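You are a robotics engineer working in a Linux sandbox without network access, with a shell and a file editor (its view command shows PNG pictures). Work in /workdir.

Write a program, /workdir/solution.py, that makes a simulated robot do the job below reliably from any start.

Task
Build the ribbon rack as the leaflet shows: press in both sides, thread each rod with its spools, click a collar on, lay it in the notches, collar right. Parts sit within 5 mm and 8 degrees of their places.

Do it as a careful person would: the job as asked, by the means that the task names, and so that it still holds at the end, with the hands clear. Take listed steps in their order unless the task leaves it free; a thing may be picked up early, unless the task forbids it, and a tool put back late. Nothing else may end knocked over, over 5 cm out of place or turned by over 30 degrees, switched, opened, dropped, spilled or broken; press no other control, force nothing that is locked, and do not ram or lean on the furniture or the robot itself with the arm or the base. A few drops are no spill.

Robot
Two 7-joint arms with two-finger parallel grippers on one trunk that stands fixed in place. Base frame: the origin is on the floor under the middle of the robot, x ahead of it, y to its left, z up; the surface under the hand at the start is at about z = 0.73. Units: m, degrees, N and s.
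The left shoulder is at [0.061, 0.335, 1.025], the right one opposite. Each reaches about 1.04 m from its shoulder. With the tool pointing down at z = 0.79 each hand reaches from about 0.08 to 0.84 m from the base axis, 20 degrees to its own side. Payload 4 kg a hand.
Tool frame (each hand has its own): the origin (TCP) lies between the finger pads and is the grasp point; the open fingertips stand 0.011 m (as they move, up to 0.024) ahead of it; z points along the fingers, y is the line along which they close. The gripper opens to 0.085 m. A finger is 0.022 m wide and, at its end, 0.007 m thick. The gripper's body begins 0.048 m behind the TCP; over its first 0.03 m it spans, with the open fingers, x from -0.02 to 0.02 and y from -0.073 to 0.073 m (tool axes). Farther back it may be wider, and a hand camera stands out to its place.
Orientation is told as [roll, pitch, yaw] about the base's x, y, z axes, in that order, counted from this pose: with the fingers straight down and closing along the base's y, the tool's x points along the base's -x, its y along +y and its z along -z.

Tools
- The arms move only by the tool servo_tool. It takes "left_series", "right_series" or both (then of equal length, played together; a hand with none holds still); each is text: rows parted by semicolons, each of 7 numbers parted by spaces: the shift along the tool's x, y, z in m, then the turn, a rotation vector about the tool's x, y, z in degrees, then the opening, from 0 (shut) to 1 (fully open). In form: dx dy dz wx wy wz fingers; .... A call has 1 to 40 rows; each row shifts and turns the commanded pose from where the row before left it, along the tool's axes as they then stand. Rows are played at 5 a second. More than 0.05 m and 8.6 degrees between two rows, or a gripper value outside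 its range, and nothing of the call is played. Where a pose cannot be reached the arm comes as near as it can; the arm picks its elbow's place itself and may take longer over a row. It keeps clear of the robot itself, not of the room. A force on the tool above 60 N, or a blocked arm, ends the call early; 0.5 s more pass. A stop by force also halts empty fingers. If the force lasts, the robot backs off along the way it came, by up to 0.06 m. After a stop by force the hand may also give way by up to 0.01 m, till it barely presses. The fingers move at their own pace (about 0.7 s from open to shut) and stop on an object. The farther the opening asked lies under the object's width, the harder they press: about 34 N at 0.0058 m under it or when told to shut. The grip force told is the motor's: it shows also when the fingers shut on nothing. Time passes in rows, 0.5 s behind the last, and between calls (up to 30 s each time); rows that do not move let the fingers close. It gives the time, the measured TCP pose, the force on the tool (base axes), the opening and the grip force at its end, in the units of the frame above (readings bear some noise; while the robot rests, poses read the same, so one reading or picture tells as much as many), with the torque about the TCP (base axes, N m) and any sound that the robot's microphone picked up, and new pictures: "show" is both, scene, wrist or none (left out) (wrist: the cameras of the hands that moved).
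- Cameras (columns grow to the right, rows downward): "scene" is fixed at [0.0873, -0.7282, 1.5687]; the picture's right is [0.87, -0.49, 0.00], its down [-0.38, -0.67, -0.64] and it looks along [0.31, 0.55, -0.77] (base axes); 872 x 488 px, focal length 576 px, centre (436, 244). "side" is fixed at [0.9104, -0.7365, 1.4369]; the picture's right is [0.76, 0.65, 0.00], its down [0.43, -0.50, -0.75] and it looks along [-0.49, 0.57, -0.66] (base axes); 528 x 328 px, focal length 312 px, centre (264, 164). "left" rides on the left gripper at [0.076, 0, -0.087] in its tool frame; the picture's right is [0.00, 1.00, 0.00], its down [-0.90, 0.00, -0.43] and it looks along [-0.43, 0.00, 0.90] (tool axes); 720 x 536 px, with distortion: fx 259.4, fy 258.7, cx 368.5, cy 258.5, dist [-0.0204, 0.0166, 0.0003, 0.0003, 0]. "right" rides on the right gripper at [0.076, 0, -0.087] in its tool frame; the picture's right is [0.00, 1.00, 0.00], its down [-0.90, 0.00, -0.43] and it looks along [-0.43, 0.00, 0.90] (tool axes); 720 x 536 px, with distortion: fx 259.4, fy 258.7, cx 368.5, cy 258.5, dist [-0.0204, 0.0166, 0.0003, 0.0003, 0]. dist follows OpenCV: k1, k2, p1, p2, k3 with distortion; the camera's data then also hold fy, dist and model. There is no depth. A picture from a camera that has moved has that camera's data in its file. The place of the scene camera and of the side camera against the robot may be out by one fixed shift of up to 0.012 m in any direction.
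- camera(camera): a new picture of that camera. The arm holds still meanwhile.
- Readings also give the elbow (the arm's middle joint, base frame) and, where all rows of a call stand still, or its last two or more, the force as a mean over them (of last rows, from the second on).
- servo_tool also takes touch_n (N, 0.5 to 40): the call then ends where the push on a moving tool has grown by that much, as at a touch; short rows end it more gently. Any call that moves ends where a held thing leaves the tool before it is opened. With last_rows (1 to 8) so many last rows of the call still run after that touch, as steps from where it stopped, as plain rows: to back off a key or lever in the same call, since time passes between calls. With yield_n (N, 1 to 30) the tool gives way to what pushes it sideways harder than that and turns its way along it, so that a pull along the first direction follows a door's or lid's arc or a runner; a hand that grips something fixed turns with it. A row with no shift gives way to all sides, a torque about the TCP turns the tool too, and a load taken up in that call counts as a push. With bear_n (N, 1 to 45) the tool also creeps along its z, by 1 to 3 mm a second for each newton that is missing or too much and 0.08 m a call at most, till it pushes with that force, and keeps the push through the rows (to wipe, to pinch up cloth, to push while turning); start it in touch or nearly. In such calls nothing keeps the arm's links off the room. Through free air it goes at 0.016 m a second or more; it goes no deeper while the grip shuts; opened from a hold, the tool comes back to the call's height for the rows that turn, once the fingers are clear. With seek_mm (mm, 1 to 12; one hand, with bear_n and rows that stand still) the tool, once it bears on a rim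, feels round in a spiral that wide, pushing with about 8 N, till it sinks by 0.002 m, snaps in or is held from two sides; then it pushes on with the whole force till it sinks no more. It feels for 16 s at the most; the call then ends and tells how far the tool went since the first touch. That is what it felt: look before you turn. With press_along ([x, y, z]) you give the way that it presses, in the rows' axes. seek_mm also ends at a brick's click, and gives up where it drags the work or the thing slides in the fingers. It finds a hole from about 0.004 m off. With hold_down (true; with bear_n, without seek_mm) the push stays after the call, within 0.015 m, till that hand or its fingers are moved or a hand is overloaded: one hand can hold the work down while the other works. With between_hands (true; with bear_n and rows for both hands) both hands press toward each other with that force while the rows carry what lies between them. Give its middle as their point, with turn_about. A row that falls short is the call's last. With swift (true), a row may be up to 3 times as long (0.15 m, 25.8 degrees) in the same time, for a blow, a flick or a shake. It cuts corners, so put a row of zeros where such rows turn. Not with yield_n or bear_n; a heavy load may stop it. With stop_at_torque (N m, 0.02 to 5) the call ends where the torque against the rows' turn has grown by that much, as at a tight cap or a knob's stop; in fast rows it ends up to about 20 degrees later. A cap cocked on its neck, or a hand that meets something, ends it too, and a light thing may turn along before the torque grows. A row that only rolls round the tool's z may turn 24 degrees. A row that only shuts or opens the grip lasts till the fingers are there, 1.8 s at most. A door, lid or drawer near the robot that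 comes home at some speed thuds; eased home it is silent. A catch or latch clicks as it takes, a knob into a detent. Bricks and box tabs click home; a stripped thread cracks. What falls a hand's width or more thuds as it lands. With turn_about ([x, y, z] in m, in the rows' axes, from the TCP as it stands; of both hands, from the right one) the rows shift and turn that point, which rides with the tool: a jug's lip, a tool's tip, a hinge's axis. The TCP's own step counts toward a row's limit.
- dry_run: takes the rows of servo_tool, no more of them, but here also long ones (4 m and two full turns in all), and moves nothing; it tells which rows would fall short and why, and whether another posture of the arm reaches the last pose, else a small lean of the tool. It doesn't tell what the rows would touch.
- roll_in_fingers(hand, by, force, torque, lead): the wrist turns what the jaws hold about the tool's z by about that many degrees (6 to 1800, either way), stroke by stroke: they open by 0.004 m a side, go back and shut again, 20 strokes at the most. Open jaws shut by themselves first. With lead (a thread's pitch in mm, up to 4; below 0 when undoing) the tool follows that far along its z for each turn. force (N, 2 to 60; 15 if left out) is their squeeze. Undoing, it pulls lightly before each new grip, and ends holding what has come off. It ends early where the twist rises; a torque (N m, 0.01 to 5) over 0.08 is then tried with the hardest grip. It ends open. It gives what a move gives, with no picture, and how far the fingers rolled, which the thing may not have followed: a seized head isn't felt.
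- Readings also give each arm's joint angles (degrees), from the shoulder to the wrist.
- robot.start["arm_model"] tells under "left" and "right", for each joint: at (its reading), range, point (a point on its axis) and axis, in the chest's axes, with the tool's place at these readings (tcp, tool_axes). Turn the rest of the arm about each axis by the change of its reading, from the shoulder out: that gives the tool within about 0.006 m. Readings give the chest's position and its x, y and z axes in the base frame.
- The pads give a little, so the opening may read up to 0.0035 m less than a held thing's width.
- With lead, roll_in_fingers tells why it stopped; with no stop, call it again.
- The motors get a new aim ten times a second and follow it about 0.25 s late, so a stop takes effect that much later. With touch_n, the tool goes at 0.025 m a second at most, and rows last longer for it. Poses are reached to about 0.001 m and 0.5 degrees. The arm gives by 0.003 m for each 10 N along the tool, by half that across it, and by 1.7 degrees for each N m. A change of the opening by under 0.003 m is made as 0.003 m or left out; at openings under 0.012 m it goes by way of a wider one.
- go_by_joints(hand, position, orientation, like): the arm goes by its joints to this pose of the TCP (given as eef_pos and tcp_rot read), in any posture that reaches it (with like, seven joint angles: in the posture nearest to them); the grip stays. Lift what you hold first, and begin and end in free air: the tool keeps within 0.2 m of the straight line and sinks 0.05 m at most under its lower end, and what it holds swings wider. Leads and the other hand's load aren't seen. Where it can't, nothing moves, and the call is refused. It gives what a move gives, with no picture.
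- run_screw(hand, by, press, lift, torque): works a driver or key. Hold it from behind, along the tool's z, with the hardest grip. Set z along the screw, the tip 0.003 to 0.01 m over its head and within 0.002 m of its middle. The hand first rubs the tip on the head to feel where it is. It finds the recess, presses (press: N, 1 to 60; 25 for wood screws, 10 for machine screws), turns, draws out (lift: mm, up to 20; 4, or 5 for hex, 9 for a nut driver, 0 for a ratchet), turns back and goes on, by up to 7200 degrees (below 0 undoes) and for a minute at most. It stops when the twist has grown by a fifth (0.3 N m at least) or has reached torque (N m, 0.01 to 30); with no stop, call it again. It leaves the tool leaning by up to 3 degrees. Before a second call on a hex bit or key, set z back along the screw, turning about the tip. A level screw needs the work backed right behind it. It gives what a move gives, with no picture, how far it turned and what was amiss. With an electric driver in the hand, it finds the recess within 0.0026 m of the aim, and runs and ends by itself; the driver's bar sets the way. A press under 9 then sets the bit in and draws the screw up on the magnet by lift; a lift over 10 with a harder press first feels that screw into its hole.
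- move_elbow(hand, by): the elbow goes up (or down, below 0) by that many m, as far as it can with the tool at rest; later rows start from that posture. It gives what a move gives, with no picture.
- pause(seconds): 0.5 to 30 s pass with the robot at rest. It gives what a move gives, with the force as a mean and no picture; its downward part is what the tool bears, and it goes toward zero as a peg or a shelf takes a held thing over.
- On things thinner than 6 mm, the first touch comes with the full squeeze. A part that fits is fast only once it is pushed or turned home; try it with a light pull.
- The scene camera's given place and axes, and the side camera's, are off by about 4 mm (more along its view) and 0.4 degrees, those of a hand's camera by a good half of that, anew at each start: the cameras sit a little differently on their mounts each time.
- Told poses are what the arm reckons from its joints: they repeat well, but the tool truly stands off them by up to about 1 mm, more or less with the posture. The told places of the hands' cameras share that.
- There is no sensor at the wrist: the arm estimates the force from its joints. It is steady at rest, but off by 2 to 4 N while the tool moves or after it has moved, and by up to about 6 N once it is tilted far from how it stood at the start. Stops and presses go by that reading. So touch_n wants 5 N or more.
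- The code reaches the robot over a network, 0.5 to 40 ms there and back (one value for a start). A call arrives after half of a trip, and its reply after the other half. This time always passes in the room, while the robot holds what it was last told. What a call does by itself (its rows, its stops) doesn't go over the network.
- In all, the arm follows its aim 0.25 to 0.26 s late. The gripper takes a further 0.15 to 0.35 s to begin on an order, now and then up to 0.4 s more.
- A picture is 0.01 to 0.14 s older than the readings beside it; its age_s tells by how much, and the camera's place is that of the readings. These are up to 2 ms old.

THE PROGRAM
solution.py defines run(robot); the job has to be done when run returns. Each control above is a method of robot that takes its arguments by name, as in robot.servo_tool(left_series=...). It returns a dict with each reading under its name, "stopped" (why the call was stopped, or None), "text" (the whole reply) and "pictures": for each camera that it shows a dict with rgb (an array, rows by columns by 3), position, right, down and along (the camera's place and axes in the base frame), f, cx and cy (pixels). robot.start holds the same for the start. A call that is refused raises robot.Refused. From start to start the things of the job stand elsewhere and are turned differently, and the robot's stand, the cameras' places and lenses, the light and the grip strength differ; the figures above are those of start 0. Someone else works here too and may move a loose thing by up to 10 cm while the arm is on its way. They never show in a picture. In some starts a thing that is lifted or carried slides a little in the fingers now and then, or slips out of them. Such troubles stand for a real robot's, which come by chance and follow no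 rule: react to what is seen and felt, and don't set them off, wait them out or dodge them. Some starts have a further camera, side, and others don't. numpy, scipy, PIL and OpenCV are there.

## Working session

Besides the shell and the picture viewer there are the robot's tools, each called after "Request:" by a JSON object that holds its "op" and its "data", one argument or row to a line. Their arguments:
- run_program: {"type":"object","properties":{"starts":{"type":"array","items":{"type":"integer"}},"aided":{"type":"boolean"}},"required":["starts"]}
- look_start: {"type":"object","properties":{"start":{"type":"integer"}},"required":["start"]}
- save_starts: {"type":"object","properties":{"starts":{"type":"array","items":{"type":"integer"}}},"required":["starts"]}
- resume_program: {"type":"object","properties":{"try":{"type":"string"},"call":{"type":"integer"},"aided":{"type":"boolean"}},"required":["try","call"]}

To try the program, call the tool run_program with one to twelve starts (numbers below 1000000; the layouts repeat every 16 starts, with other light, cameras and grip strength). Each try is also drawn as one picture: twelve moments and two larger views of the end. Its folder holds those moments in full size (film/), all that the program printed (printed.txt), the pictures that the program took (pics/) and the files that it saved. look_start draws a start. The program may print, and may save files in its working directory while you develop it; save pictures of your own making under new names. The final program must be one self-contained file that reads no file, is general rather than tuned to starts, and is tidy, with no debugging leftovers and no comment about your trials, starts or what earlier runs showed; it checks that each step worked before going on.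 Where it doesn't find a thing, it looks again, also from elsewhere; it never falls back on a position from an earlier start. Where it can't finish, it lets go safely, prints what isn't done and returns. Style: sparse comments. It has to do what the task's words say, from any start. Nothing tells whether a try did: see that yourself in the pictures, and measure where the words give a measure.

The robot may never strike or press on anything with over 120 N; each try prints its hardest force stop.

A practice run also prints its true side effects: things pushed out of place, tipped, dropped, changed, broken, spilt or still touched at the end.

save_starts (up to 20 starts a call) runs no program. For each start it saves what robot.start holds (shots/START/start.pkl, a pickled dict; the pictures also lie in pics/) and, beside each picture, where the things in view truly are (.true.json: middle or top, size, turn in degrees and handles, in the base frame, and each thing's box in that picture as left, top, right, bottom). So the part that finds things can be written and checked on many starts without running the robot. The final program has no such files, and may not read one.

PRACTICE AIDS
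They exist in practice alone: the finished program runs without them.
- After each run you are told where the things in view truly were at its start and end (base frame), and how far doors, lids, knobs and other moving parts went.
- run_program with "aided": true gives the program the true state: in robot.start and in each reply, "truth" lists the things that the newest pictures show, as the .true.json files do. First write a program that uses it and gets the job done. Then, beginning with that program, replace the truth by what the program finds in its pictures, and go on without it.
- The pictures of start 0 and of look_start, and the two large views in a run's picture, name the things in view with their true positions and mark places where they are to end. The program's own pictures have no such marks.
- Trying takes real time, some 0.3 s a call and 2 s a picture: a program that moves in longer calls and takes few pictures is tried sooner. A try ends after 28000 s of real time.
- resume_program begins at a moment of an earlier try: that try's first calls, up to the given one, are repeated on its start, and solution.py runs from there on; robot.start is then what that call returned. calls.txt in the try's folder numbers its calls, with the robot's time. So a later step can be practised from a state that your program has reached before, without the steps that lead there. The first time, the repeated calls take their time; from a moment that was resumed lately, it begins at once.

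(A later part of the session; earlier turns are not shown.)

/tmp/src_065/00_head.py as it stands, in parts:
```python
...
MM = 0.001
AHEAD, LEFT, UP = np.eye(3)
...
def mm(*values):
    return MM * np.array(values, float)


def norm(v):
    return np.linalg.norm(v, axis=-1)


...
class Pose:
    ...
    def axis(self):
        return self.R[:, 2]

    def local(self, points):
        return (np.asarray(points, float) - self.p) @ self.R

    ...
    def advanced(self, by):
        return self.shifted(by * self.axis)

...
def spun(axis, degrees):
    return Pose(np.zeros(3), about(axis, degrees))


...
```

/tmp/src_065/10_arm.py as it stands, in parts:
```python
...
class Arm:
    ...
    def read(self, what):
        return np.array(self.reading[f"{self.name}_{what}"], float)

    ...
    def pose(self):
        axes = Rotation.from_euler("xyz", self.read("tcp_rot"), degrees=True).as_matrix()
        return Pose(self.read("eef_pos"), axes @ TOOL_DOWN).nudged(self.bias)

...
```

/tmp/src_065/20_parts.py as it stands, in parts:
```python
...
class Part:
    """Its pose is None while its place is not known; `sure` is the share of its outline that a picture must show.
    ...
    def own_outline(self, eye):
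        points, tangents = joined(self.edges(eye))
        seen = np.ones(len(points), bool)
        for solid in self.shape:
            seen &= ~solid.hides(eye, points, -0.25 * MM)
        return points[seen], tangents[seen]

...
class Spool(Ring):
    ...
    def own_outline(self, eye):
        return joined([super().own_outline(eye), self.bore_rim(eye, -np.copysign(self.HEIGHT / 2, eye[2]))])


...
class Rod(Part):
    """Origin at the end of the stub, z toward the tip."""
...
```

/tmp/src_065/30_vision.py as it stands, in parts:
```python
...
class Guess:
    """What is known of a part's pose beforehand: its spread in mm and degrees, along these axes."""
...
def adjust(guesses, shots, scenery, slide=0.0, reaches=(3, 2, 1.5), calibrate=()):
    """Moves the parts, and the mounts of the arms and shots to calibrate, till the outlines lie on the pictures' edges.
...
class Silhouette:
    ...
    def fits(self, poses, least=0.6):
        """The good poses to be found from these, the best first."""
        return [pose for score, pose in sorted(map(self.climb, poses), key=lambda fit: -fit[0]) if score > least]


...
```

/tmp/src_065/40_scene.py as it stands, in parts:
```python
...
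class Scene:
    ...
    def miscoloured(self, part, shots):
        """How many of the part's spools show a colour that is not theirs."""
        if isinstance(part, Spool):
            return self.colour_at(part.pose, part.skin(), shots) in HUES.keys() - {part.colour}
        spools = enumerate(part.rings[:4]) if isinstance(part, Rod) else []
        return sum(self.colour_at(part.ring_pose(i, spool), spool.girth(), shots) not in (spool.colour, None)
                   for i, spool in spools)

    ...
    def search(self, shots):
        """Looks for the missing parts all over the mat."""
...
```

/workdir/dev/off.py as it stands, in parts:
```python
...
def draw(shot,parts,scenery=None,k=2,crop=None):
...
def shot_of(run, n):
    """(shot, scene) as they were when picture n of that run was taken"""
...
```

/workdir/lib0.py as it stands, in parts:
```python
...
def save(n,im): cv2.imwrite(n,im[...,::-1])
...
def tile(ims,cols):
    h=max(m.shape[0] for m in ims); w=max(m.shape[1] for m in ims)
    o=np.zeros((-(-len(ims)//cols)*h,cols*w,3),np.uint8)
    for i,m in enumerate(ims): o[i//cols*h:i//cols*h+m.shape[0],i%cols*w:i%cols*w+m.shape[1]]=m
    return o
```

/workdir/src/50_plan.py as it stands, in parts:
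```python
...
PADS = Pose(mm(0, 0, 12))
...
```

Request:
{"op": "run_program", "data": {
  "starts": [165,167,174]
}}

```text
start 165: the program ran to its end; ended at 1175 s after 638 calls; force stops 0; side effects: none; picture: runs/065_start165/film.png
truly, at the start (base frame, m): spool rod middle [0.57, -0.042, 0.751], turned 85.0 degrees; red ribbon spool middle [0.564, -0.4, 0.75], turned -90.0 degrees; gold ribbon spool middle [0.564, 0.205, 0.75], turned -90.0 degrees; green ribbon spool middle [0.541, -0.51, 0.75], turned -89.0 degrees; white ribbon spool middle [0.733, 0.117, 0.75], turned -65.0 degrees; spool rod middle [0.569, -0.015, 0.815], turned -90.0 degrees; blue ribbon spool middle [0.469, 0.12, 0.75], turned -90.0 degrees; white ribbon spool middle [0.468, -0.537, 0.75], turned -28.0 degrees; pink ribbon spool middle [0.492, 0.203, 0.75], turned 0.0 degrees; red ribbon spool middle [0.692, 0.287, 0.75], turned 106.0 degrees; spool rod middle [0.669, -0.015, 0.815], turned -90.0 degrees; green ribbon spool middle [0.564, 0.12, 0.75], turned -90.0 degrees; pink ribbon spool middle [0.469, -0.4, 0.75], turned -90.0 degrees; gold ribbon spool middle [0.655, -0.45, 0.75], turned -136.0 degrees; blue ribbon spool middle [0.764, -0.427, 0.75], turned -21.0 degrees; stepped rack side middle [0.579, -0.275, 0.787], turned -90.0 degrees
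truly, at the end (base frame, m): spool rod middle [0.642, -0.149, 0.829], turned 0.0 degrees; red ribbon spool middle [0.519, -0.114, 0.796], turned 0.0 degrees; gold ribbon spool middle [0.519, -0.137, 0.796], turned 180.0 degrees; green ribbon spool middle [0.518, -0.158, 0.796], turned 0.0 degrees; white ribbon spool middle [0.581, -0.138, 0.812], turned 0.0 degrees; spool rod middle [0.58, -0.15, 0.813], turned 0.0 degrees; blue ribbon spool middle [0.581, -0.115, 0.812], turned 0.0 degrees; white ribbon spool middle [0.518, -0.18, 0.796], turned 0.0 degrees; pink ribbon spool middle [0.643, -0.137, 0.828], turned 180.0 degrees; red ribbon spool middle [0.58, -0.181, 0.812], turned 180.0 degrees; spool rod middle [0.518, -0.149, 0.797], turned 0.0 degrees; green ribbon spool middle [0.643, -0.114, 0.828], turned 180.0 degrees; pink ribbon spool middle [0.581, -0.159, 0.812], turned 0.0 degrees; gold ribbon spool middle [0.642, -0.159, 0.828], turned 180.0 degrees; blue ribbon spool middle [0.642, -0.18, 0.828], turned 0.0 degrees; stepped rack side middle [0.58, -0.088, 0.795], turned -90.0 degrees
OK ['326:the blue spool was missed', '748:the gold spool slipped out of the fingers', '889:the white spool slipped out of the fingers', '960:the white spool slipped out of the fingers']

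start 167: the program ran to its end; ended at 1002 s after 549 calls; force stops 0; side effects: none; picture: runs/065_start167/film.png
truly, at the start (base frame, m): spool rod middle [0.468, 0.185, 0.815], turned -92.0 degrees; red ribbon spool middle [0.552, -0.188, 0.75], turned 53.0 degrees; gold ribbon spool middle [0.564, 0.405, 0.75], turned -90.0 degrees; green ribbon spool middle [0.575, -0.323, 0.75], turned 108.0 degrees; white ribbon spool middle [0.684, 0.336, 0.75], turned 10.0 degrees; spool rod middle [0.474, 0.147, 0.751], turned -55.0 degrees; blue ribbon spool middle [0.485, 0.359, 0.75], turned -113.0 degrees; white ribbon spool middle [0.453, -0.358, 0.75], turned -98.0 degrees; pink ribbon spool middle [0.448, 0.445, 0.75], turned 29.0 degrees; red ribbon spool middle [0.705, 0.482, 0.75], turned 142.0 degrees; spool rod middle [0.669, 0.185, 0.815], turned -90.0 degrees; green ribbon spool middle [0.564, 0.32, 0.75], turned -90.0 degrees; pink ribbon spool middle [0.423, -0.182, 0.75], turned -164.0 degrees; gold ribbon spool middle [0.698, -0.317, 0.75], turned -152.0 degrees; blue ribbon spool middle [0.659, -0.2, 0.75], turned -90.0 degrees; stepped rack side middle [0.579, -0.075, 0.787], turned -90.0 degrees
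truly, at the end (base frame, m): spool rod middle [0.642, 0.049, 0.829], turned -180.0 degrees; red ribbon spool middle [0.518, 0.084, 0.796], turned -180.0 degrees; gold ribbon spool middle [0.642, 0.041, 0.828], turned -180.0 degrees; green ribbon spool middle [0.642, 0.085, 0.828], turned 0.0 degrees; white ribbon spool middle [0.58, 0.062, 0.812], turned 0.0 degrees; spool rod middle [0.58, 0.05, 0.813], turned 180.0 degrees; blue ribbon spool middle [0.58, 0.084, 0.812], turned 0.0 degrees; white ribbon spool middle [0.518, 0.018, 0.796], turned 0.0 degrees; pink ribbon spool middle [0.58, 0.04, 0.812], turned 180.0 degrees; red ribbon spool middle [0.58, 0.018, 0.812], turned 180.0 degrees; spool rod middle [0.518, 0.05, 0.797], turned 0.0 degrees; green ribbon spool middle [0.518, 0.04, 0.796], turned 0.0 degrees; pink ribbon spool middle [0.642, 0.063, 0.828], turned -180.0 degrees; gold ribbon spool middle [0.518, 0.062, 0.796], turned 0.0 degrees; blue ribbon spool middle [0.642, 0.019, 0.828], turned -180.0 degrees; stepped rack side middle [0.579, 0.112, 0.795], turned -90.0 degrees
OK ['479:the white spool is not where it should be', '783:the green spool slipped out of the fingers']

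start 174: the program ran to its end; ended at 944 s after 510 calls; force stops 0; side effects: none; picture: runs/065_start174/film.png
truly, at the start (base frame, m): spool rod middle [0.446, -0.081, 0.765], turned -138.0 degrees; red ribbon spool middle [0.464, -0.4, 0.75], turned -90.0 degrees; gold ribbon spool middle [0.461, 0.229, 0.75], turned 10.0 degrees; green ribbon spool middle [0.445, -0.561, 0.75], turned 136.0 degrees; white ribbon spool middle [0.668, 0.126, 0.75], turned -178.0 degrees; spool rod middle [0.469, -0.014, 0.815], turned -91.0 degrees; blue ribbon spool middle [0.369, 0.12, 0.75], turned -90.0 degrees; white ribbon spool middle [0.298, -0.474, 0.75], turned -117.0 degrees; pink ribbon spool middle [0.369, 0.205, 0.75], turned -90.0 degrees; red ribbon spool middle [0.565, 0.28, 0.75], turned -123.0 degrees; spool rod middle [0.475, -0.041, 0.766], turned -40.0 degrees; green ribbon spool middle [0.464, 0.12, 0.75], turned -90.0 degrees; pink ribbon spool middle [0.355, -0.386, 0.75], turned -69.0 degrees; gold ribbon spool middle [0.558, -0.57, 0.75], turned -178.0 degrees; blue ribbon spool middle [0.581, -0.393, 0.75], turned -75.0 degrees; stepped rack side middle [0.479, -0.275, 0.787], turned -90.0 degrees
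truly, at the end (base frame, m): spool rod middle [0.417, -0.153, 0.797], turned 1.0 degrees; red ribbon spool middle [0.416, -0.117, 0.796], turned 1.0 degrees; gold ribbon spool middle [0.416, -0.139, 0.796], turned 1.0 degrees; green ribbon spool middle [0.417, -0.161, 0.796], turned -179.0 degrees; white ribbon spool middle [0.478, -0.137, 0.812], turned -179.0 degrees; spool rod middle [0.478, -0.151, 0.813], turned 1.0 degrees; blue ribbon spool middle [0.54, -0.181, 0.828], turned -179.0 degrees; white ribbon spool middle [0.417, -0.183, 0.796], turned -179.0 degrees; pink ribbon spool middle [0.54, -0.138, 0.828], turned -179.0 degrees; red ribbon spool middle [0.479, -0.182, 0.812], turned -179.0 degrees; spool rod middle [0.54, -0.15, 0.829], turned -179.0 degrees; green ribbon spool middle [0.54, -0.115, 0.828], turned -179.0 degrees; pink ribbon spool middle [0.478, -0.159, 0.812], turned 1.0 degrees; gold ribbon spool middle [0.54, -0.16, 0.828], turned -179.0 degrees; blue ribbon spool middle [0.477, -0.116, 0.812], turned 1.0 degrees; stepped rack side middle [0.479, -0.212, 0.795], turned -89.0 degrees
OK []
```

```bash
cd /workdir; cp -r src /tmp/src_065; for r in 165 167 174; do echo "== $r"; sed -n '/ LAY rod/,/THREAD\|INSPECT/p' runs/065_start$r/log.txt | grep -v "  shot" | cut -c1-175; done
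```

```text
== 165
 449.9 LAY rod
 449.9   TAKE rod [-105.7  134.8   74.1] 2.56 right az173 tilt59 cam-0.9 in part [-13.8   1.4  40. ] open 66
 463.1   fit rod 62/216 moved [ 0.5 -0.3  1.6] tilt 0.0
 477.5   fit base 72/169 moved [-0.2 -0.5 -0.2] tilt 0.1
 477.5   measure az269 tilt29 cam+0.5 hold [ 1.1  0.3 -1.5] [-0.1  1.5  0.1] gap 49.6 supports 19/164 23/204 29/163 17/115 17/211 18/113 72/169
 481.7      right [ 67.1  33.4 124.9] F [ 0.9 -0.2  2.2] gap 49.6 
 483.8      right [ 67.5  33.7 114.5] F [-1.5  1.2  0.5] gap 49.6 
 485.6      right [ 67.4  34.  102.9] F [0.7 0.3 2.9] gap 49.6 
 485.6   lower None
 488.8   fit rod 58/210 moved [1.3 1.  1.8] tilt 90.7
 488.8 THREAD rod
 657.7 LAY rod
 657.7   TAKE rod [ -4.8 135.1  74.7] 3.76 left az72 tilt59 cam+0.9 in part [ 3.2  9.9 38. ] open 66
 669.5   fit rod 75/247 moved [-0.4 -0.6  1.1] tilt 0.0
 683.8   fit base 64/45 moved [-0.2  1.2  0.7] tilt 0.1
 683.8   measure az217 tilt54 cam-0.3 hold [3.5 1.5 4.7] [0.2 1.7 0.3] gap 49.6 supports 24/83 29/83 25/115 40/53 17/76 56/24 64/45
 688.1   fit base 75/48 moved [ 0.  -0.1  0. ] tilt 0.0
 688.1   measure az222 tilt50 cam-0.4 hold [-0.5 -0.  -0. ] [ 0.2 -0.6  0.3] gap 49.6 supports 16/79 18/53 12/134 30/31 14/111 0/0 75/48
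 692.6      left [ -4.9  36.1 111.2] F [ 1.1  2.7 -0.5] gap 49.6 
 694.7      left [-3.9 35.8 98.9] F [1.7 0.5 0.8] gap 49.6 
 696.4      left [-3.  35.8 87.6] F [3.  3.1 0.1] gap 49.6 
 696.4   lower None
 699.4   fit rod 63/231 moved [ 0.9 -0.8 -1.3] tilt 90.2
 699.4 THREAD rod
1117.0 LAY rod
1117.0   TAKE rod [ 94.9 135.1  75.9] 3.94 left az90 tilt59 cam+0.9 in part [-0.  13.9 40. ] open 66
1134.6   fit rod 62/249 moved [-0.1  1.5  0.3] tilt 0.0
1148.7   fit base 73/79 moved [ 0.3  0.3 -0.1] tilt 0.0
1148.7   measure az221 tilt49 cam-0.4 hold [2.7 1.5 2.8] [0.  0.6 0.1] gap 49.6 supports 18/77 20/53 20/76 18/36 18/109 18/16 73/79
1152.3      left [-67.5  34.7  96.9] F [2.2 2.1 1.4] gap 49.6 
1154.4      left [-67.8  34.5  85.8] F [ 0.5  1.  -0.6] gap 49.6 
1156.2      left [-67.5  35.   73.7] F [ 1.4 -0.2  1. ] gap 49.6 
1156.2   lower None
1159.4   fit rod 69/233 moved [ 1.1 -0.6 -1.3] tilt 90.0
1159.4 INSPECT
== 167
 401.4 LAY rod
 401.4   TAKE rod [-105.9  136.5   74.9] 2.75 left az222 tilt88 cam-1.0 in part [ -8.9  -8.  108.4] open 66
 409.1   fit rod 58/165 moved [0.1 0.1 0.6] tilt 0.0
 426.4   fit base 82/186 moved [-1.8 -0.2 -0.9] tilt 0.1
 426.4   measure az265 tilt1 cam+0.0 hold [0.7 0.6 0.8] [ 0.  -2.7 -0.1] gap 49.7 supports 20/219 15/230 23/177 19/241 13/165 22/237 82/186
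 430.4   fit base 81/177 moved [-0.2 -0.1 -0.2] tilt 0.1
 430.4   measure az262 tilt4 cam+0.1 hold [-0.  0.  0.] [ 0.  -0.  -0.1] gap 49.7 supports 19/217 19/243 13/193 18/245 21/149 21/249 81/177
 435.1      left [ 65.3 -36.  126.8] F [-0.2 -0.3 -1.7] gap 49.7 
 437.2      left [ 65.4 -36.7 115.4] F [ 0.3  1.3 -1.7] gap 49.7 
 439.0      left [ 65.8 -36.7 103.9] F [ 0.8 -0.2 -1.9] gap 49.7 
 439.0   lower None
 442.0   fit rod 67/278 moved [ 0.4 -0.2 -1.1] tilt 89.5
 442.0 THREAD rod
 652.6 LAY rod
 652.6   TAKE rod [ -6.5 135.9  75.3] 3.31 left az65 tilt59 cam-0.9 in part [ 5.6 12.7 40. ] open 66
 665.6   fit rod 58/236 moved [ 0.4 -0.1  0.7] tilt 0.0
 686.6   fit base 69/160 moved [-0.5  0.3 -0.8] tilt 0.1
 686.6   measure az212 tilt69 cam+0.2 hold [ 1.1 -0.1 -2.3] [ 0.  -0.1 -0. ] gap 49.7 supports 24/166 23/198 25/174 19/138 20/234 22/134 69/160
 691.1      left [ -6.   33.9 101.8] F [ 1.1  4.2 -0.4] gap 49.7 
 693.2      left [-6.7 33.4 91.1] F [ 0.5  2.8 -1.1] gap 49.7 
 694.9      left [-7.3 33.9 78.5] F [ 1.3  3.9 -0.1] gap 49.7 
 694.9   lower None
 698.2   fit rod 55/205 moved [-1.8  0.2 -0.1] tilt 90.1
 698.2 THREAD rod
 928.1 LAY rod
 928.1   TAKE rod [ 93.9 135.3  76.2] 3.16 left az90 tilt60 cam-0.9 in part [-0.  13.9 40. ] open 66
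 940.1   fit rod 63/230 moved [ 0.6 -0.2  0. ] tilt 0.0
 960.9   fit base 78/152 moved [ 0.5  0.4 -0.6] tilt 0.1
 960.9   measure az215 tilt59 cam+0.3 hold [ 0.7  0.4 -1.5] [ 0.   0.9 -0.1] gap 49.9 supports 21/190 28/201 31/184 30/148 16/247 25/138 78/152
 965.5      left [-67.6  33.8  87.2] F [ 1.1  2.9 -0.6] gap 49.9 
 967.6      left [-67.5  32.7  77.4] F [ 0.1  3.1 -1.7] gap 49.9 
 969.3      left [-67.5  33.4  65.4] F [ 0.2  3.9 -0.7] gap 49.9 
 969.3   lower None
 972.4   fit rod 60/210 moved [-2.5  0.2  0.1] tilt 90.6
 972.4 INSPECT
== 174
 440.9 LAY rod
 440.9   TAKE rod [-105.6  136.2   73.6] 2.63 right az174 tilt60 cam-0.9 in part [-10.3   1.1  38. ] open 66
 453.1   fit rod 63/215 moved [ 0.4 -0.8  1.5] tilt 0.0
 468.2   fit base 81/161 moved [ 0.1 -0.3 -0. ] tilt 0.1
 468.2   measure az270 tilt29 cam+0.5 hold [ 1.2 -0.3 -1.4] [ 0.   2.1 -0.1] gap 49.6 supports 24/151 25/166 27/154 20/108 16/216 20/112 81/161
 472.6      right [ 66.2  36.6 122.2] F [ 0.2  0.1 -2.8] gap 49.6 
 474.7      right [ 65.3  36.9 110.9] F [-1.   0.1 -2. ] gap 49.6 
 476.4      right [65.6 37.1 98.4] F [-1.8  2.3 -1.1] gap 49.6 
 476.4   lower None
 479.6   fit rod 63/205 moved [1.4 0.1 1.6] tilt 89.9
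 479.6 THREAD rod
 654.6 LAY rod
 654.6   TAKE rod [ -4.9 133.9  75.4] 4.93 left az59 tilt69 cam+0.9 in part [  7.5  13.  113.5] open 66
 663.5   fit rod 76/138 moved [-0.3 -0.  -0.9] tilt 0.0
 676.8   fit base 75/205 moved [-0.  -2.   0.7] tilt 0.1
 676.8   measure az222 tilt30 cam-0.3 hold [-0.9  0.2  0.8] [-0.4  2.2 -0.8] gap 50.0 supports 23/75 26/66 30/78 34/68 18/73 34/74 75/205
 680.6   fit base 75/204 moved [-0.1 -0.1  0.1] tilt 0.1
 680.6   measure az225 tilt32 cam-0.4 hold [ 0.7 -0.1 -0.5] [-0.1  1.6 -0.3] gap 50.0 supports 30/74 24/83 32/77 36/72 20/72 36/75 75/204
 684.7      left [ -2.2 -44.8 111.6] F [ 0.   2.8 -0.3] gap 50.0 
 686.8      left [ -2.3 -44.2 101. ] F [-0.7  1.4 -0.9] gap 50.0 
 688.3      left [ -2.8 -44.3  92.4] F [-1.4  1.1 -0.2] gap 50.0 
 688.3   lower None
 691.5   fit rod 65/235 moved [-0.1  0.6 -1.7] tilt 90.2
 691.5 THREAD rod
 883.8 LAY rod
 883.8   TAKE rod [ 94.3 136.6  76.2] 5.66 left az65 tilt69 cam+0.9 in part [  6.1  13.7 113.5] open 66
 899.6   fit rod 71/156 moved [ 1.5 -0.8 -0.1] tilt 0.0
 913.5   fit base 80/202 moved [0.3 0.1 0.1] tilt 0.0
 913.5   measure az221 tilt30 cam-0.3 hold [-2.5 -0.2  2.6] [-0.2  2.4 -0.5] gap 50.0 supports 28/75 27/70 31/78 34/69 23/83 37/74 80/202
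 917.5   fit base 77/191 moved [-0.1 -0.2  0. ] tilt 0.0
 917.5   measure az233 tilt28 cam-0.4 hold [-0.1 -0.   0.3] [-0.1 -0.  -0.2] gap 50.0 supports 28/74 27/77 26/73 36/75 26/74 24/78 77/191
 921.4      left [-63.2 -47.1  97.6] F [-0.2  1.3  0.5] gap 50.0 
 923.5      left [-63.3 -47.9  86. ] F [-1.   2.3  0.4] gap 50.0 
 924.8      left [-62.8 -47.9  81.9] F [-0.3  1.8 -1.2] gap 50.0 
 924.8   lower None
 927.8   fit rod 66/235 moved [ 0.1 -1.6 -2.1] tilt 89.6
 927.8 INSPECT
```

```bash
cd /workdir && cat /tmp/ends.py; python3 /tmp/ends.py 065
```

```text
import glob,sys,numpy as np,cv2
from PIL import Image
sys.path.insert(0,'/workdir')
from lib0 import tile,save
ims=[]
for d in sorted(glob.glob('/workdir/runs/%s_*'%sys.argv[1])):
    f=sorted(glob.glob(d+'/pics/*.png'),key=lambda f:int(f.split('/')[-1].split('_')[0]))[-1]
    im=np.array(Image.open(f).convert('RGB'))[40:330,215:525]
    im=cv2.resize(im,None,fx=1.2,fy=1.2,interpolation=cv2.INTER_CUBIC)
    cv2.putText(im,d.split('start')[-1],(4,20),0,0.7,(255,255,0),2); ims.append(im)
save('/workdir/v/ends.png',tile(ims,4))
```

View /workdir/v/ends.png

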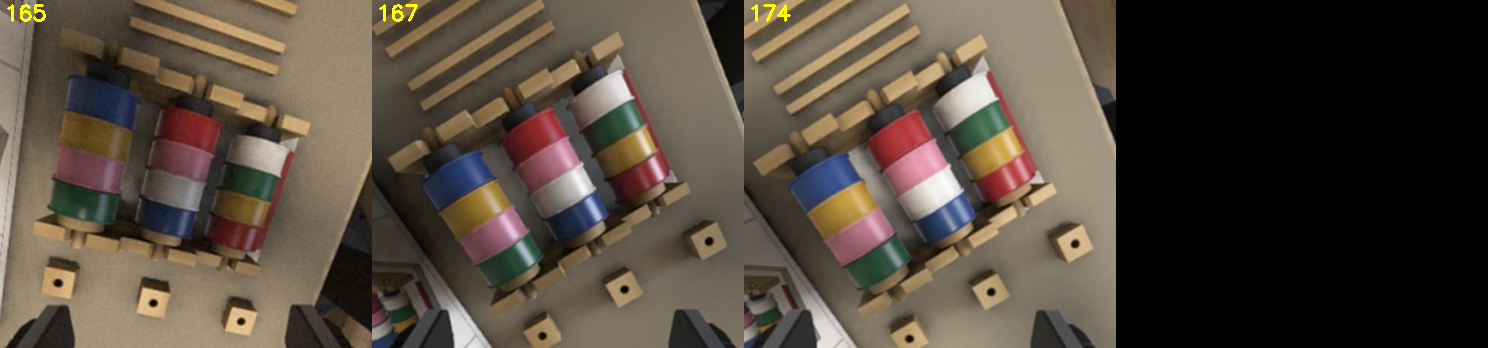

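```bash
cd /workdir && grep -B2 "683.8   measure\|688.1   measure\|1148.7   measure\|477.5   measure" runs/065_start165/log.txt | grep shot; cat > /tmp/chk.py <<'E'
exec(open('/workdir/dev/off.py').read())
run=sys.argv[1]; ims=[]
for n in map(int,sys.argv[2:]):
    s,W=shot_of(run,n); arm=s.arm; part=arm.held; fits=[]; usual=0
    part.pose=s.tool@arm.hold; a=draw(s,W.parts,k=2,crop=(part.centre,230))
    for pitch, slip, slide in [(0, 0, 3), *itertools.product((0, -15, 15, -35, 35), mm(0, -11, 11, -22, 22, -33, 33), [16])]:
        part.pose = s.tool @ PADS @ spun(LEFT, pitch) @ PADS.inv @ arm.hold.advanced(slip)
        guess = Guess(part, (4, 0.5, 4), (0.3, 4, 0.3), s.tool.R, (s.tool @ PADS).p)
        [support], [count] = adjust([guess], [s], W.parts, slide * MM, (5, 3, 2, 1.5))
        usual = usual or max(count, 1)
        doubt = 0.004 * slide + 0.001 * abs(pitch) + abs(slip) + 0.05 * W.miscoloured(part, [s])
        fits.append((support * min(count / usual, 1) ** 0.5 - doubt, pitch, slip, slide, support, count, part.pose))
    fits.sort(key=lambda f:-f[0])
    for f in fits[:3]: print(n,np.array(f[:-1]),(s.tool@arm.hold).local(f[-1].p)*1e3)
    part.pose=fits[0][-1]
    ims+=[draw(s,[],k=2,crop=(part.centre,230)),a,draw(s,W.parts,k=2,crop=(part.centre,230))]
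save('/workdir/v/x.png',tile(ims,3))
E
python3 /tmp/chk.py 065_start165 $(grep -B2 "683.8   measure\|1148.7   measure" runs/065_start165/log.txt | grep shot | awk '{print $3}')
```

```text
 477.5   shot 48 right bias [-0.5 -0.4 -0.8] j [ -9.  52. -30.  72.   8.  55. -84.]
 683.8   shot 67 left bias [-0.2  1.4  0.3] j [-76.  73.  41.  48.  16.  72.  12.]
 688.1   shot 68 left bias [-0.4  1.1 -0.1] j [-72.  73.  38.  40.  14.  80.  18.]
1148.7   shot 115 left bias [ 0.   1.5 -0.1] j [-83.  72.  50.  54.   1.  74.  20.]
67 [  0.34   0.     0.    16.     0.41 222.  ] [-3.38 -5.99  0.67]
67 [  0.32   0.     0.     3.     0.34 231.  ] [-1.05 -1.85  0.27]
67 [  0.28   0.    -0.03  16.     0.37 242.  ] [ -1.8   -4.93 -32.15]
115 [  0.42   0.     0.    16.     0.48 238.  ] [-1.49 -4.11  0.95]
115 [  0.38   0.     0.     3.     0.39 237.  ] [-0.09 -0.85  0.54]
115 [  0.32   0.     0.01  16.     0.4  233.  ] [-0.05 -0.4  11.01]
```

View /workdir/v/x.png

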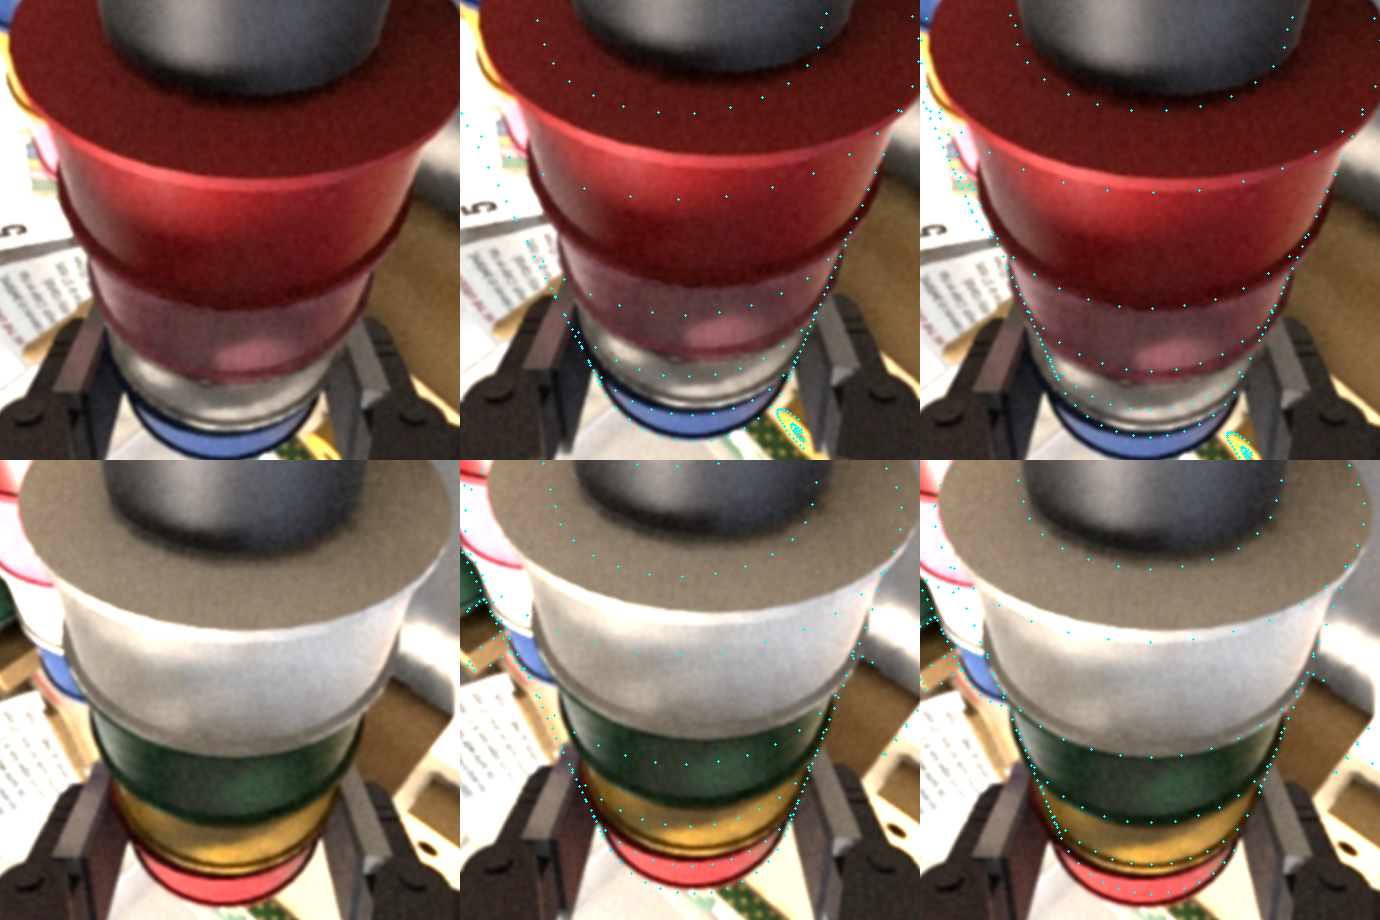

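```bash
cd /workdir && cat > /tmp/chk2.py <<'E'
exec(open('/workdir/dev/off.py').read())
import re
cases=[]
for run in ('065_start165','065_start167','065_start174','063_start158'):
    L=open('/workdir/runs/%s/log.txt'%run).read().splitlines()
    for i,l in enumerate(L):
        if ' LAY rod' in l:
            cases.append((run,[int(re.search(r'shot (\d+) ',m).group(1)) for m in L[i:i+14] if 'shot ' in m][1]))
RB=[25]
def own(self,eye):
    p,t=Part.own_outline(self,eye); k=(t[:,2]>0.9)&(norm(p[:,:2])>24*MM); p[k,:2]*=RB[0]/25; return p,t
Rod.own_outline=own
for run,n in cases:
    s,W=shot_of(run,n); arm=s.arm; part=arm.held; print(run,n,'h %.0f'%(arm.hold.local(PADS.p)[2]*1e3),'cam %+.0f'%arm.hold.axis[0])
    for rb,yaw in ((25,.3),(24.3,1.5),(23.8,1.5),(23.3,1.5),(22.8,1.5),(23.8,.3)):
        RB[0]=rb; out=[]
        for slide in (3,16):
            part.pose=p0=s.tool@arm.hold
            [support],[count]=adjust([Guess(part,(4,.5,4),(yaw,4,yaw),s.tool.R,(s.tool@PADS).p)],[s],W.parts,slide*MM,(5,3,2,1.5))
            out.append('%.2f stub %s tip %s'%(support,((part.pose.p-p0.p)@s.tool.R*1e3).round(1),((part.tip-p0@mm(0,0,145))@s.tool.R*1e3).round(1)))
        print('   ',rb,yaw,*['%-52s'%o for o in out])
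E
python3 /tmp/chk2.py
```

```text
065_start165 48 h 32 cam -1
    25 0.3 0.57 stub [ 1.6  0.3 -2.2] tip [-0.3  0.1  1.2]      0.57 stub [ 1.6  0.3 -2.2] tip [-0.3  0.1  1.2]     
    24.3 1.5 0.60 stub [ 1.6  0.4 -2.2] tip [-0.2 -1.4  0.9]      0.60 stub [ 1.6  0.4 -2.2] tip [-0.2 -1.4  0.9]     
    23.8 1.5 0.59 stub [ 1.6  0.4 -2.2] tip [-0.9  0.2  2.3]      0.59 stub [ 1.6  0.4 -2.2] tip [-0.9  0.2  2.3]     
    23.3 1.5 0.59 stub [ 1.6  0.2 -2.2] tip [-0.1  1.1  0.9]      0.59 stub [ 1.6  0.2 -2.2] tip [-0.1  1.1  0.9]     
    22.8 1.5 0.63 stub [ 1.8  0.3 -2.6] tip [ 0.9  0.5 -1.1]      0.63 stub [ 1.8  0.3 -2.6] tip [ 0.9  0.5 -1.1]     
    23.8 0.3 0.59 stub [ 1.6  0.4 -2.2] tip [-0.8  0.2  2.1]      0.59 stub [ 1.6  0.4 -2.2] tip [-0.8  0.2  2.1]     
065_start165 67 h 31 cam +1
    25 0.3 0.34 stub [1.3 0.4 1.7] tip [0.6 0.5 0.5]            0.41 stub [3.9 1.3 5.5] tip [1.7 2.3 1.7]           
    24.3 1.5 0.35 stub [1.4 0.5 1.4] tip [0.6 0.7 0.1]            0.40 stub [4.2 1.4 5.4] tip [1.8 2.  1.4]           
    23.8 1.5 0.34 stub [1.5 0.5 1.4] tip [ 0.6  1.1 -0.2]         0.35 stub [2.7 0.8 3.2] tip [1.5 2.5 1.2]           
    23.3 1.5 0.30 stub [1.3 0.8 1.4] tip [0.6 0.3 0.2]            0.38 stub [2.9 1.5 2.5] tip [ 1.4  2.  -0. ]        
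    22.8 1.5 0.30 stub [ 0.1 -0.   0.5] tip [-0.2 -0.4 -0. ]      0.45 stub [1.6 0.5 1.4] tip [1.8 3.4 1.7]           
    23.8 0.3 0.34 stub [1.6 0.6 1.3] tip [ 0.7  1.  -0.2]         0.35 stub [2.5 1.4 3. ] tip [1.5 2.2 1.3]           
065_start165 115 h 34 cam +1
    25 0.3 0.39 stub [0.9 0.1 0.5] tip [ 0.6 -0.3 -0.1]         0.48 stub [2.9 1.5 3.1] tip [2.1 1.8 1.8]           
    24.3 1.5 0.38 stub [ 1.8 -0.2  0.1] tip [ 0.9  0.3 -1.4]      0.52 stub [2.2 0.8 1.6] tip [2.3 2.  1.9]           
    23.8 1.5 0.37 stub [ 1.5 -0.1  0.2] tip [ 0.8  0.5 -1.1]      0.48 stub [2.  0.4 1.4] tip [2.4 2.1 2. ]           
    23.3 1.5 0.38 stub [ 1.8 -0.1  0.1] tip [ 0.8  0.4 -1.6]      0.52 stub [2.2 0.7 1.7] tip [2.3 2.  1.8]           
    22.8 1.5 0.38 stub [ 1.9  0.2 -0. ] tip [ 1.  -0.2 -1.5]      0.47 stub [2.3 0.7 1.8] tip [2.2 1.9 1.6]           
    23.8 0.3 0.38 stub [ 1.8 -0.   0.2] tip [ 0.8  0.4 -1.5]      0.50 stub [2.3 0.8 1.6] tip [2.3 1.8 1.7]           
065_start167 39 h 108 cam -1
    25 0.3 0.63 stub [0.4 0.4 5.8] tip [ 0.8  0.7 -1. ]         0.62 stub [0.4 0.3 5.8] tip [ 0.8  0.7 -1. ]        
    24.3 1.5 0.67 stub [0.4 0.3 5.8] tip [ 0.8  0.6 -0.9]         0.66 stub [0.4 0.3 5.8] tip [ 0.8  0.6 -0.9]        
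    23.8 1.5 0.74 stub [0.3 0.5 6.1] tip [ 0.7  0.7 -1.2]         0.74 stub [0.3 0.5 6.1] tip [ 0.7  0.7 -1.2]        
    23.3 1.5 0.71 stub [0.4 0.3 5.8] tip [ 0.8  0.6 -1.1]         0.71 stub [0.4 0.3 5.8] tip [ 0.8  0.6 -1.1]        
    22.8 1.5 0.64 stub [0.4 0.2 5.7] tip [ 0.8  0.7 -1.1]         0.64 stub [0.4 0.2 5.7] tip [ 0.8  0.7 -1.1]        
    23.8 0.3 0.74 stub [0.3 0.5 6.1] tip [ 0.7  0.7 -1.2]         0.74 stub [0.3 0.5 6.1] tip [ 0.7  0.7 -1.2]        
065_start167 67 h 33 cam -1
    25 0.3 0.52 stub [ 1.1 -0.1 -2.3] tip [ 1.2  0.  -2.5]      0.52 stub [ 1.1 -0.1 -2.3] tip [ 1.2  0.  -2.5]     
    24.3 1.5 0.48 stub [ 2.5  0.6 -4.2] tip [ 0.9 -2.8 -1.2]      0.48 stub [ 2.5  0.6 -4.2] tip [ 0.9 -2.8 -1.2]     
    23.8 1.5 0.52 stub [ 0.9  1.  -1.8] tip [-0.3 -4.5  0.5]      0.52 stub [ 0.9  1.  -1.8] tip [-0.3 -4.5  0.5]     
    23.3 1.5 0.57 stub [ 2.2  0.6 -3.9] tip [ 0.5 -3.3 -0.8]      0.57 stub [ 2.2  0.6 -3.9] tip [ 0.5 -3.3 -0.8]     
    22.8 1.5 0.53 stub [ 2.7  0.8 -4.5] tip [ 1.4 -3.3 -2.2]      0.53 stub [ 2.7  0.8 -4.5] tip [ 1.4 -3.3 -2.2]     
    23.8 0.3 0.53 stub [ 1.1 -0.3 -2.3] tip [ 1.  -0.3 -2.2]      0.53 stub [ 1.1 -0.3 -2.3] tip [ 1.  -0.3 -2.2]     
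065_start167 94 h 34 cam -1
    25 0.3 0.49 stub [ 1.   0.4 -2. ] tip [-0.   0.6 -0. ]      0.51 stub [ 1.1  0.4 -2. ] tip [ 0.2  0.6 -0.5]     
    24.3 1.5 0.52 stub [ 1.4  0.1 -2.4] tip [ 0.2 -2.8 -0.1]      0.51 stub [ 1.1  0.4 -2.2] tip [ 0.5  0.6 -1.1]     
    23.8 1.5 0.54 stub [ 1.4  0.2 -2.3] tip [ 0.  -3.   0.2]      0.54 stub [ 1.4  0.2 -2.3] tip [ 0.  -3.   0.2]     
    23.3 1.5 0.58 stub [ 1.1  1.  -1.8] tip [-0.8 -3.5  1.7]      0.58 stub [ 1.1  1.  -1.8] tip [-0.8 -3.5  1.7]     
    22.8 1.5 0.62 stub [ 1.5  0.5 -2.5] tip [ 1.5 -2.7 -2.5]      0.61 stub [ 1.5  0.5 -2.5] tip [ 1.4 -2.7 -2.3]     
    23.8 0.3 0.55 stub [ 1.1 -0.2 -2.1] tip [ 0.2 -0.2 -0.5]      0.55 stub [ 1.1 -0.2 -2.1] tip [ 0.2 -0.2 -0.5]     
065_start174 40 h 30 cam -1
    25 0.3 0.56 stub [ 1.7 -0.3 -2.4] tip [-0.9 -0.1  2.3]      0.56 stub [ 1.7 -0.3 -2.4] tip [-0.9 -0.1  2.3]     
    24.3 1.5 0.55 stub [ 1.6 -0.4 -2.3] tip [-1.1  0.8  2.6]      0.55 stub [ 1.6 -0.4 -2.3] tip [-1.1  0.8  2.6]     
    23.8 1.5 0.61 stub [ 1.5 -0.4 -2.1] tip [-1.5  0.1  3.4]      0.61 stub [ 1.5 -0.4 -2.1] tip [-1.5  0.1  3.4]     
    23.3 1.5 0.59 stub [ 1.7 -0.3 -2.4] tip [-0.7 -0.3  1.9]      0.59 stub [ 1.7 -0.3 -2.4] tip [-0.7 -0.3  1.9]     
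    22.8 1.5 0.57 stub [ 1.8 -0.2 -2.6] tip [ 0.3 -0.4  0.1]      0.57 stub [ 1.8 -0.2 -2.6] tip [ 0.3 -0.4  0.1]     
    23.8 0.3 0.61 stub [ 1.5 -0.4 -2.1] tip [-1.5 -0.2  3.4]      0.61 stub [ 1.5 -0.4 -2.1] tip [-1.5 -0.2  3.4]     
065_start174 58 h 110 cam +1
    25 0.3 0.76 stub [0.8 2.  4.7] tip [-1.3 -0.3 -0.5]         0.55 stub [-0.2  0.8 -0.1] tip [-0.2 -0.3  0. ]     
    24.3 1.5 0.71 stub [1.4 3.  4.8] tip [-1.  -0.8 -1.2]         0.71 stub [1.4 3.  4.8] tip [-1.  -0.8 -1.2]        
    23.8 1.5 0.70 stub [1.2 2.5 4.8] tip [-1.1 -0.7 -0.9]         0.61 stub [-0.4  2.2 -0.3] tip [-0.2 -0.8  0.2]     
    23.3 1.5 0.69 stub [1.1 2.4 4.8] tip [-1.1 -0.7 -0.8]         0.70 stub [1.2 2.5 4.9] tip [-1.1 -0.7 -0.9]        
    22.8 1.5 0.55 stub [0.4 2.1 2.3] tip [-0.7 -0.7 -0.5]         0.58 stub [-0.3  1.1 -0.6] tip [-0.  -0.5  0. ]     
    23.8 0.3 0.69 stub [1.2 1.3 5.3] tip [-1.2 -0.3 -0.9]         0.57 stub [-0.2  0.8 -0.3] tip [-0.1 -0.4 -0. ]     
065_start174 77 h 110 cam +1
    25 0.3 0.72 stub [-0.7  0.8  6.8] tip [-2.9 -0.5  1.1]      0.71 stub [-2.8  0.6  6.4] tip [-3.6 -0.5  4.1]     
    24.3 1.5 0.73 stub [-0.4  1.   6.7] tip [-2.7 -0.7  0.7]      0.59 stub [-0.9  1.2  3.4] tip [-2.2 -0.7 -0. ]     
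    23.8 1.5 0.56 stub [-1.2  1.2  1.8] tip [-1.8 -0.7  0.1]      0.55 stub [-1.3  1.1  1.3] tip [-1.7 -0.6  0.4]     
    23.3 1.5 0.55 stub [-1.7  1.  -1.1] tip [-1.  -0.5  0.9]      0.55 stub [-1.7  1.  -1.1] tip [-1.  -0.5  0.9]     
    22.8 1.5 0.53 stub [-1.8  1.1 -2. ] tip [-0.8 -0.6  1. ]      0.53 stub [-1.8  1.1 -2. ] tip [-0.8 -0.6  1. ]     
    23.8 0.3 0.57 stub [-1.5  0.7  0.9] tip [-1.6 -0.4  0.6]      0.55 stub [-1.9  0.5 -0.2] tip [-1.5 -0.3  1.1]     
063_start158 38 h 71 cam -1
    25 0.3 0.66 stub [-0.1  0.  -1. ] tip [-0.5  0.2 -0.4]      0.66 stub [-0.1  0.  -1. ] tip [-0.5  0.2 -0.4]     
    24.3 1.5 0.66 stub [-0.1 -0.1 -1. ] tip [-0.5  0.2 -0.4]      0.66 stub [-0.1 -0.1 -1. ] tip [-0.5  0.2 -0.4]     
    23.8 1.5 0.75 stub [-0.2 -0.1 -0.9] tip [-0.6  0.2 -0.3]      0.75 stub [-0.2 -0.1 -0.9] tip [-0.6  0.2 -0.3]     
    23.3 1.5 0.76 stub [-0.2  0.  -1. ] tip [-0.4  0.2 -0.5]      0.76 stub [-0.2  0.  -1. ] tip [-0.4  0.2 -0.5]     
    22.8 1.5 0.69 stub [-0.   0.  -1.1] tip [-0.5 -0.1 -0.3]      0.70 stub [-0.1  0.  -1.1] tip [-0.5 -0.1 -0.4]     
    23.8 0.3 0.75 stub [-0.2 -0.  -0.9] tip [-0.6  0.2 -0.2]      0.74 stub [-0.2 -0.  -0.9] tip [-0.5  0.2 -0.3]     
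063_start158 65 h 70 cam +1
    25 0.3 0.57 stub [0.4 0.9 0.9] tip [0.1 0.9 0.3]            0.65 stub [0.7 1.1 0.5] tip [0.8 1.  0.8]           
    24.3 1.5 0.64 stub [0.6 1.1 0.6] tip [ 0.3  0.8 -0. ]         0.64 stub [0.6 1.1 0.6] tip [ 0.3  0.8 -0. ]        
    23.8 1.5 0.56 stub [ 1.1 -0.1  0.1] tip [ 0.7  0.9 -0.6]      0.56 stub [0.5 1.  0.9] tip [0.1 0.9 0.3]           
    23.3 1.5 0.56 stub [0.5 0.5 0.8] tip [0.1 0.9 0. ]            0.58 stub [0.7 1.  0.6] tip [0.5 0.9 0.2]           
    22.8 1.5 0.55 stub [1.2 0.5 0.1] tip [ 0.8  0.9 -0.6]         0.57 stub [0.9 1.1 0.3] tip [0.8 0.8 0. ]           
    23.8 0.3 0.55 stub [1.1 0.2 0.3] tip [ 0.6  0.9 -0.6]         0.56 stub [0.9 1.  0.4] tip [0.7 0.9 0. ]           
063_start158 83 h 71 cam +1
    25 0.3 0.59 stub [-0.1 -0.   0.4] tip [0.2 0.3 2.1]         0.59 stub [-0.1 -0.   0.4] tip [0.2 0.3 2.1]        
    24.3 1.5 0.61 stub [-0.3 -0.1  0.5] tip [-0.   0.3  2.5]      0.61 stub [-0.3 -0.1  0.5] tip [-0.   0.3  2.5]     
    23.8 1.5 0.62 stub [-0.1 -0.1  0.4] tip [0.2 0.3 2.2]         0.62 stub [-0.1 -0.1  0.4] tip [0.2 0.3 2.2]        
    23.3 1.5 0.61 stub [ 0.1 -0.   0.4] tip [0.4 0.3 1.8]         0.61 stub [ 0.1 -0.1  0.4] tip [0.4 0.3 1.8]        
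    22.8 1.5 0.56 stub [-0.  -0.1  0.4] tip [0.3 0.3 2. ]         0.57 stub [-0.  -0.1  0.4] tip [0.3 0.3 2. ]        
    23.8 0.3 0.62 stub [-0.1 -0.1  0.4] tip [0.2 0.3 2.1]         0.62 stub [-0.1 -0.1  0.4] tip [0.2 0.3 2.1]        
```

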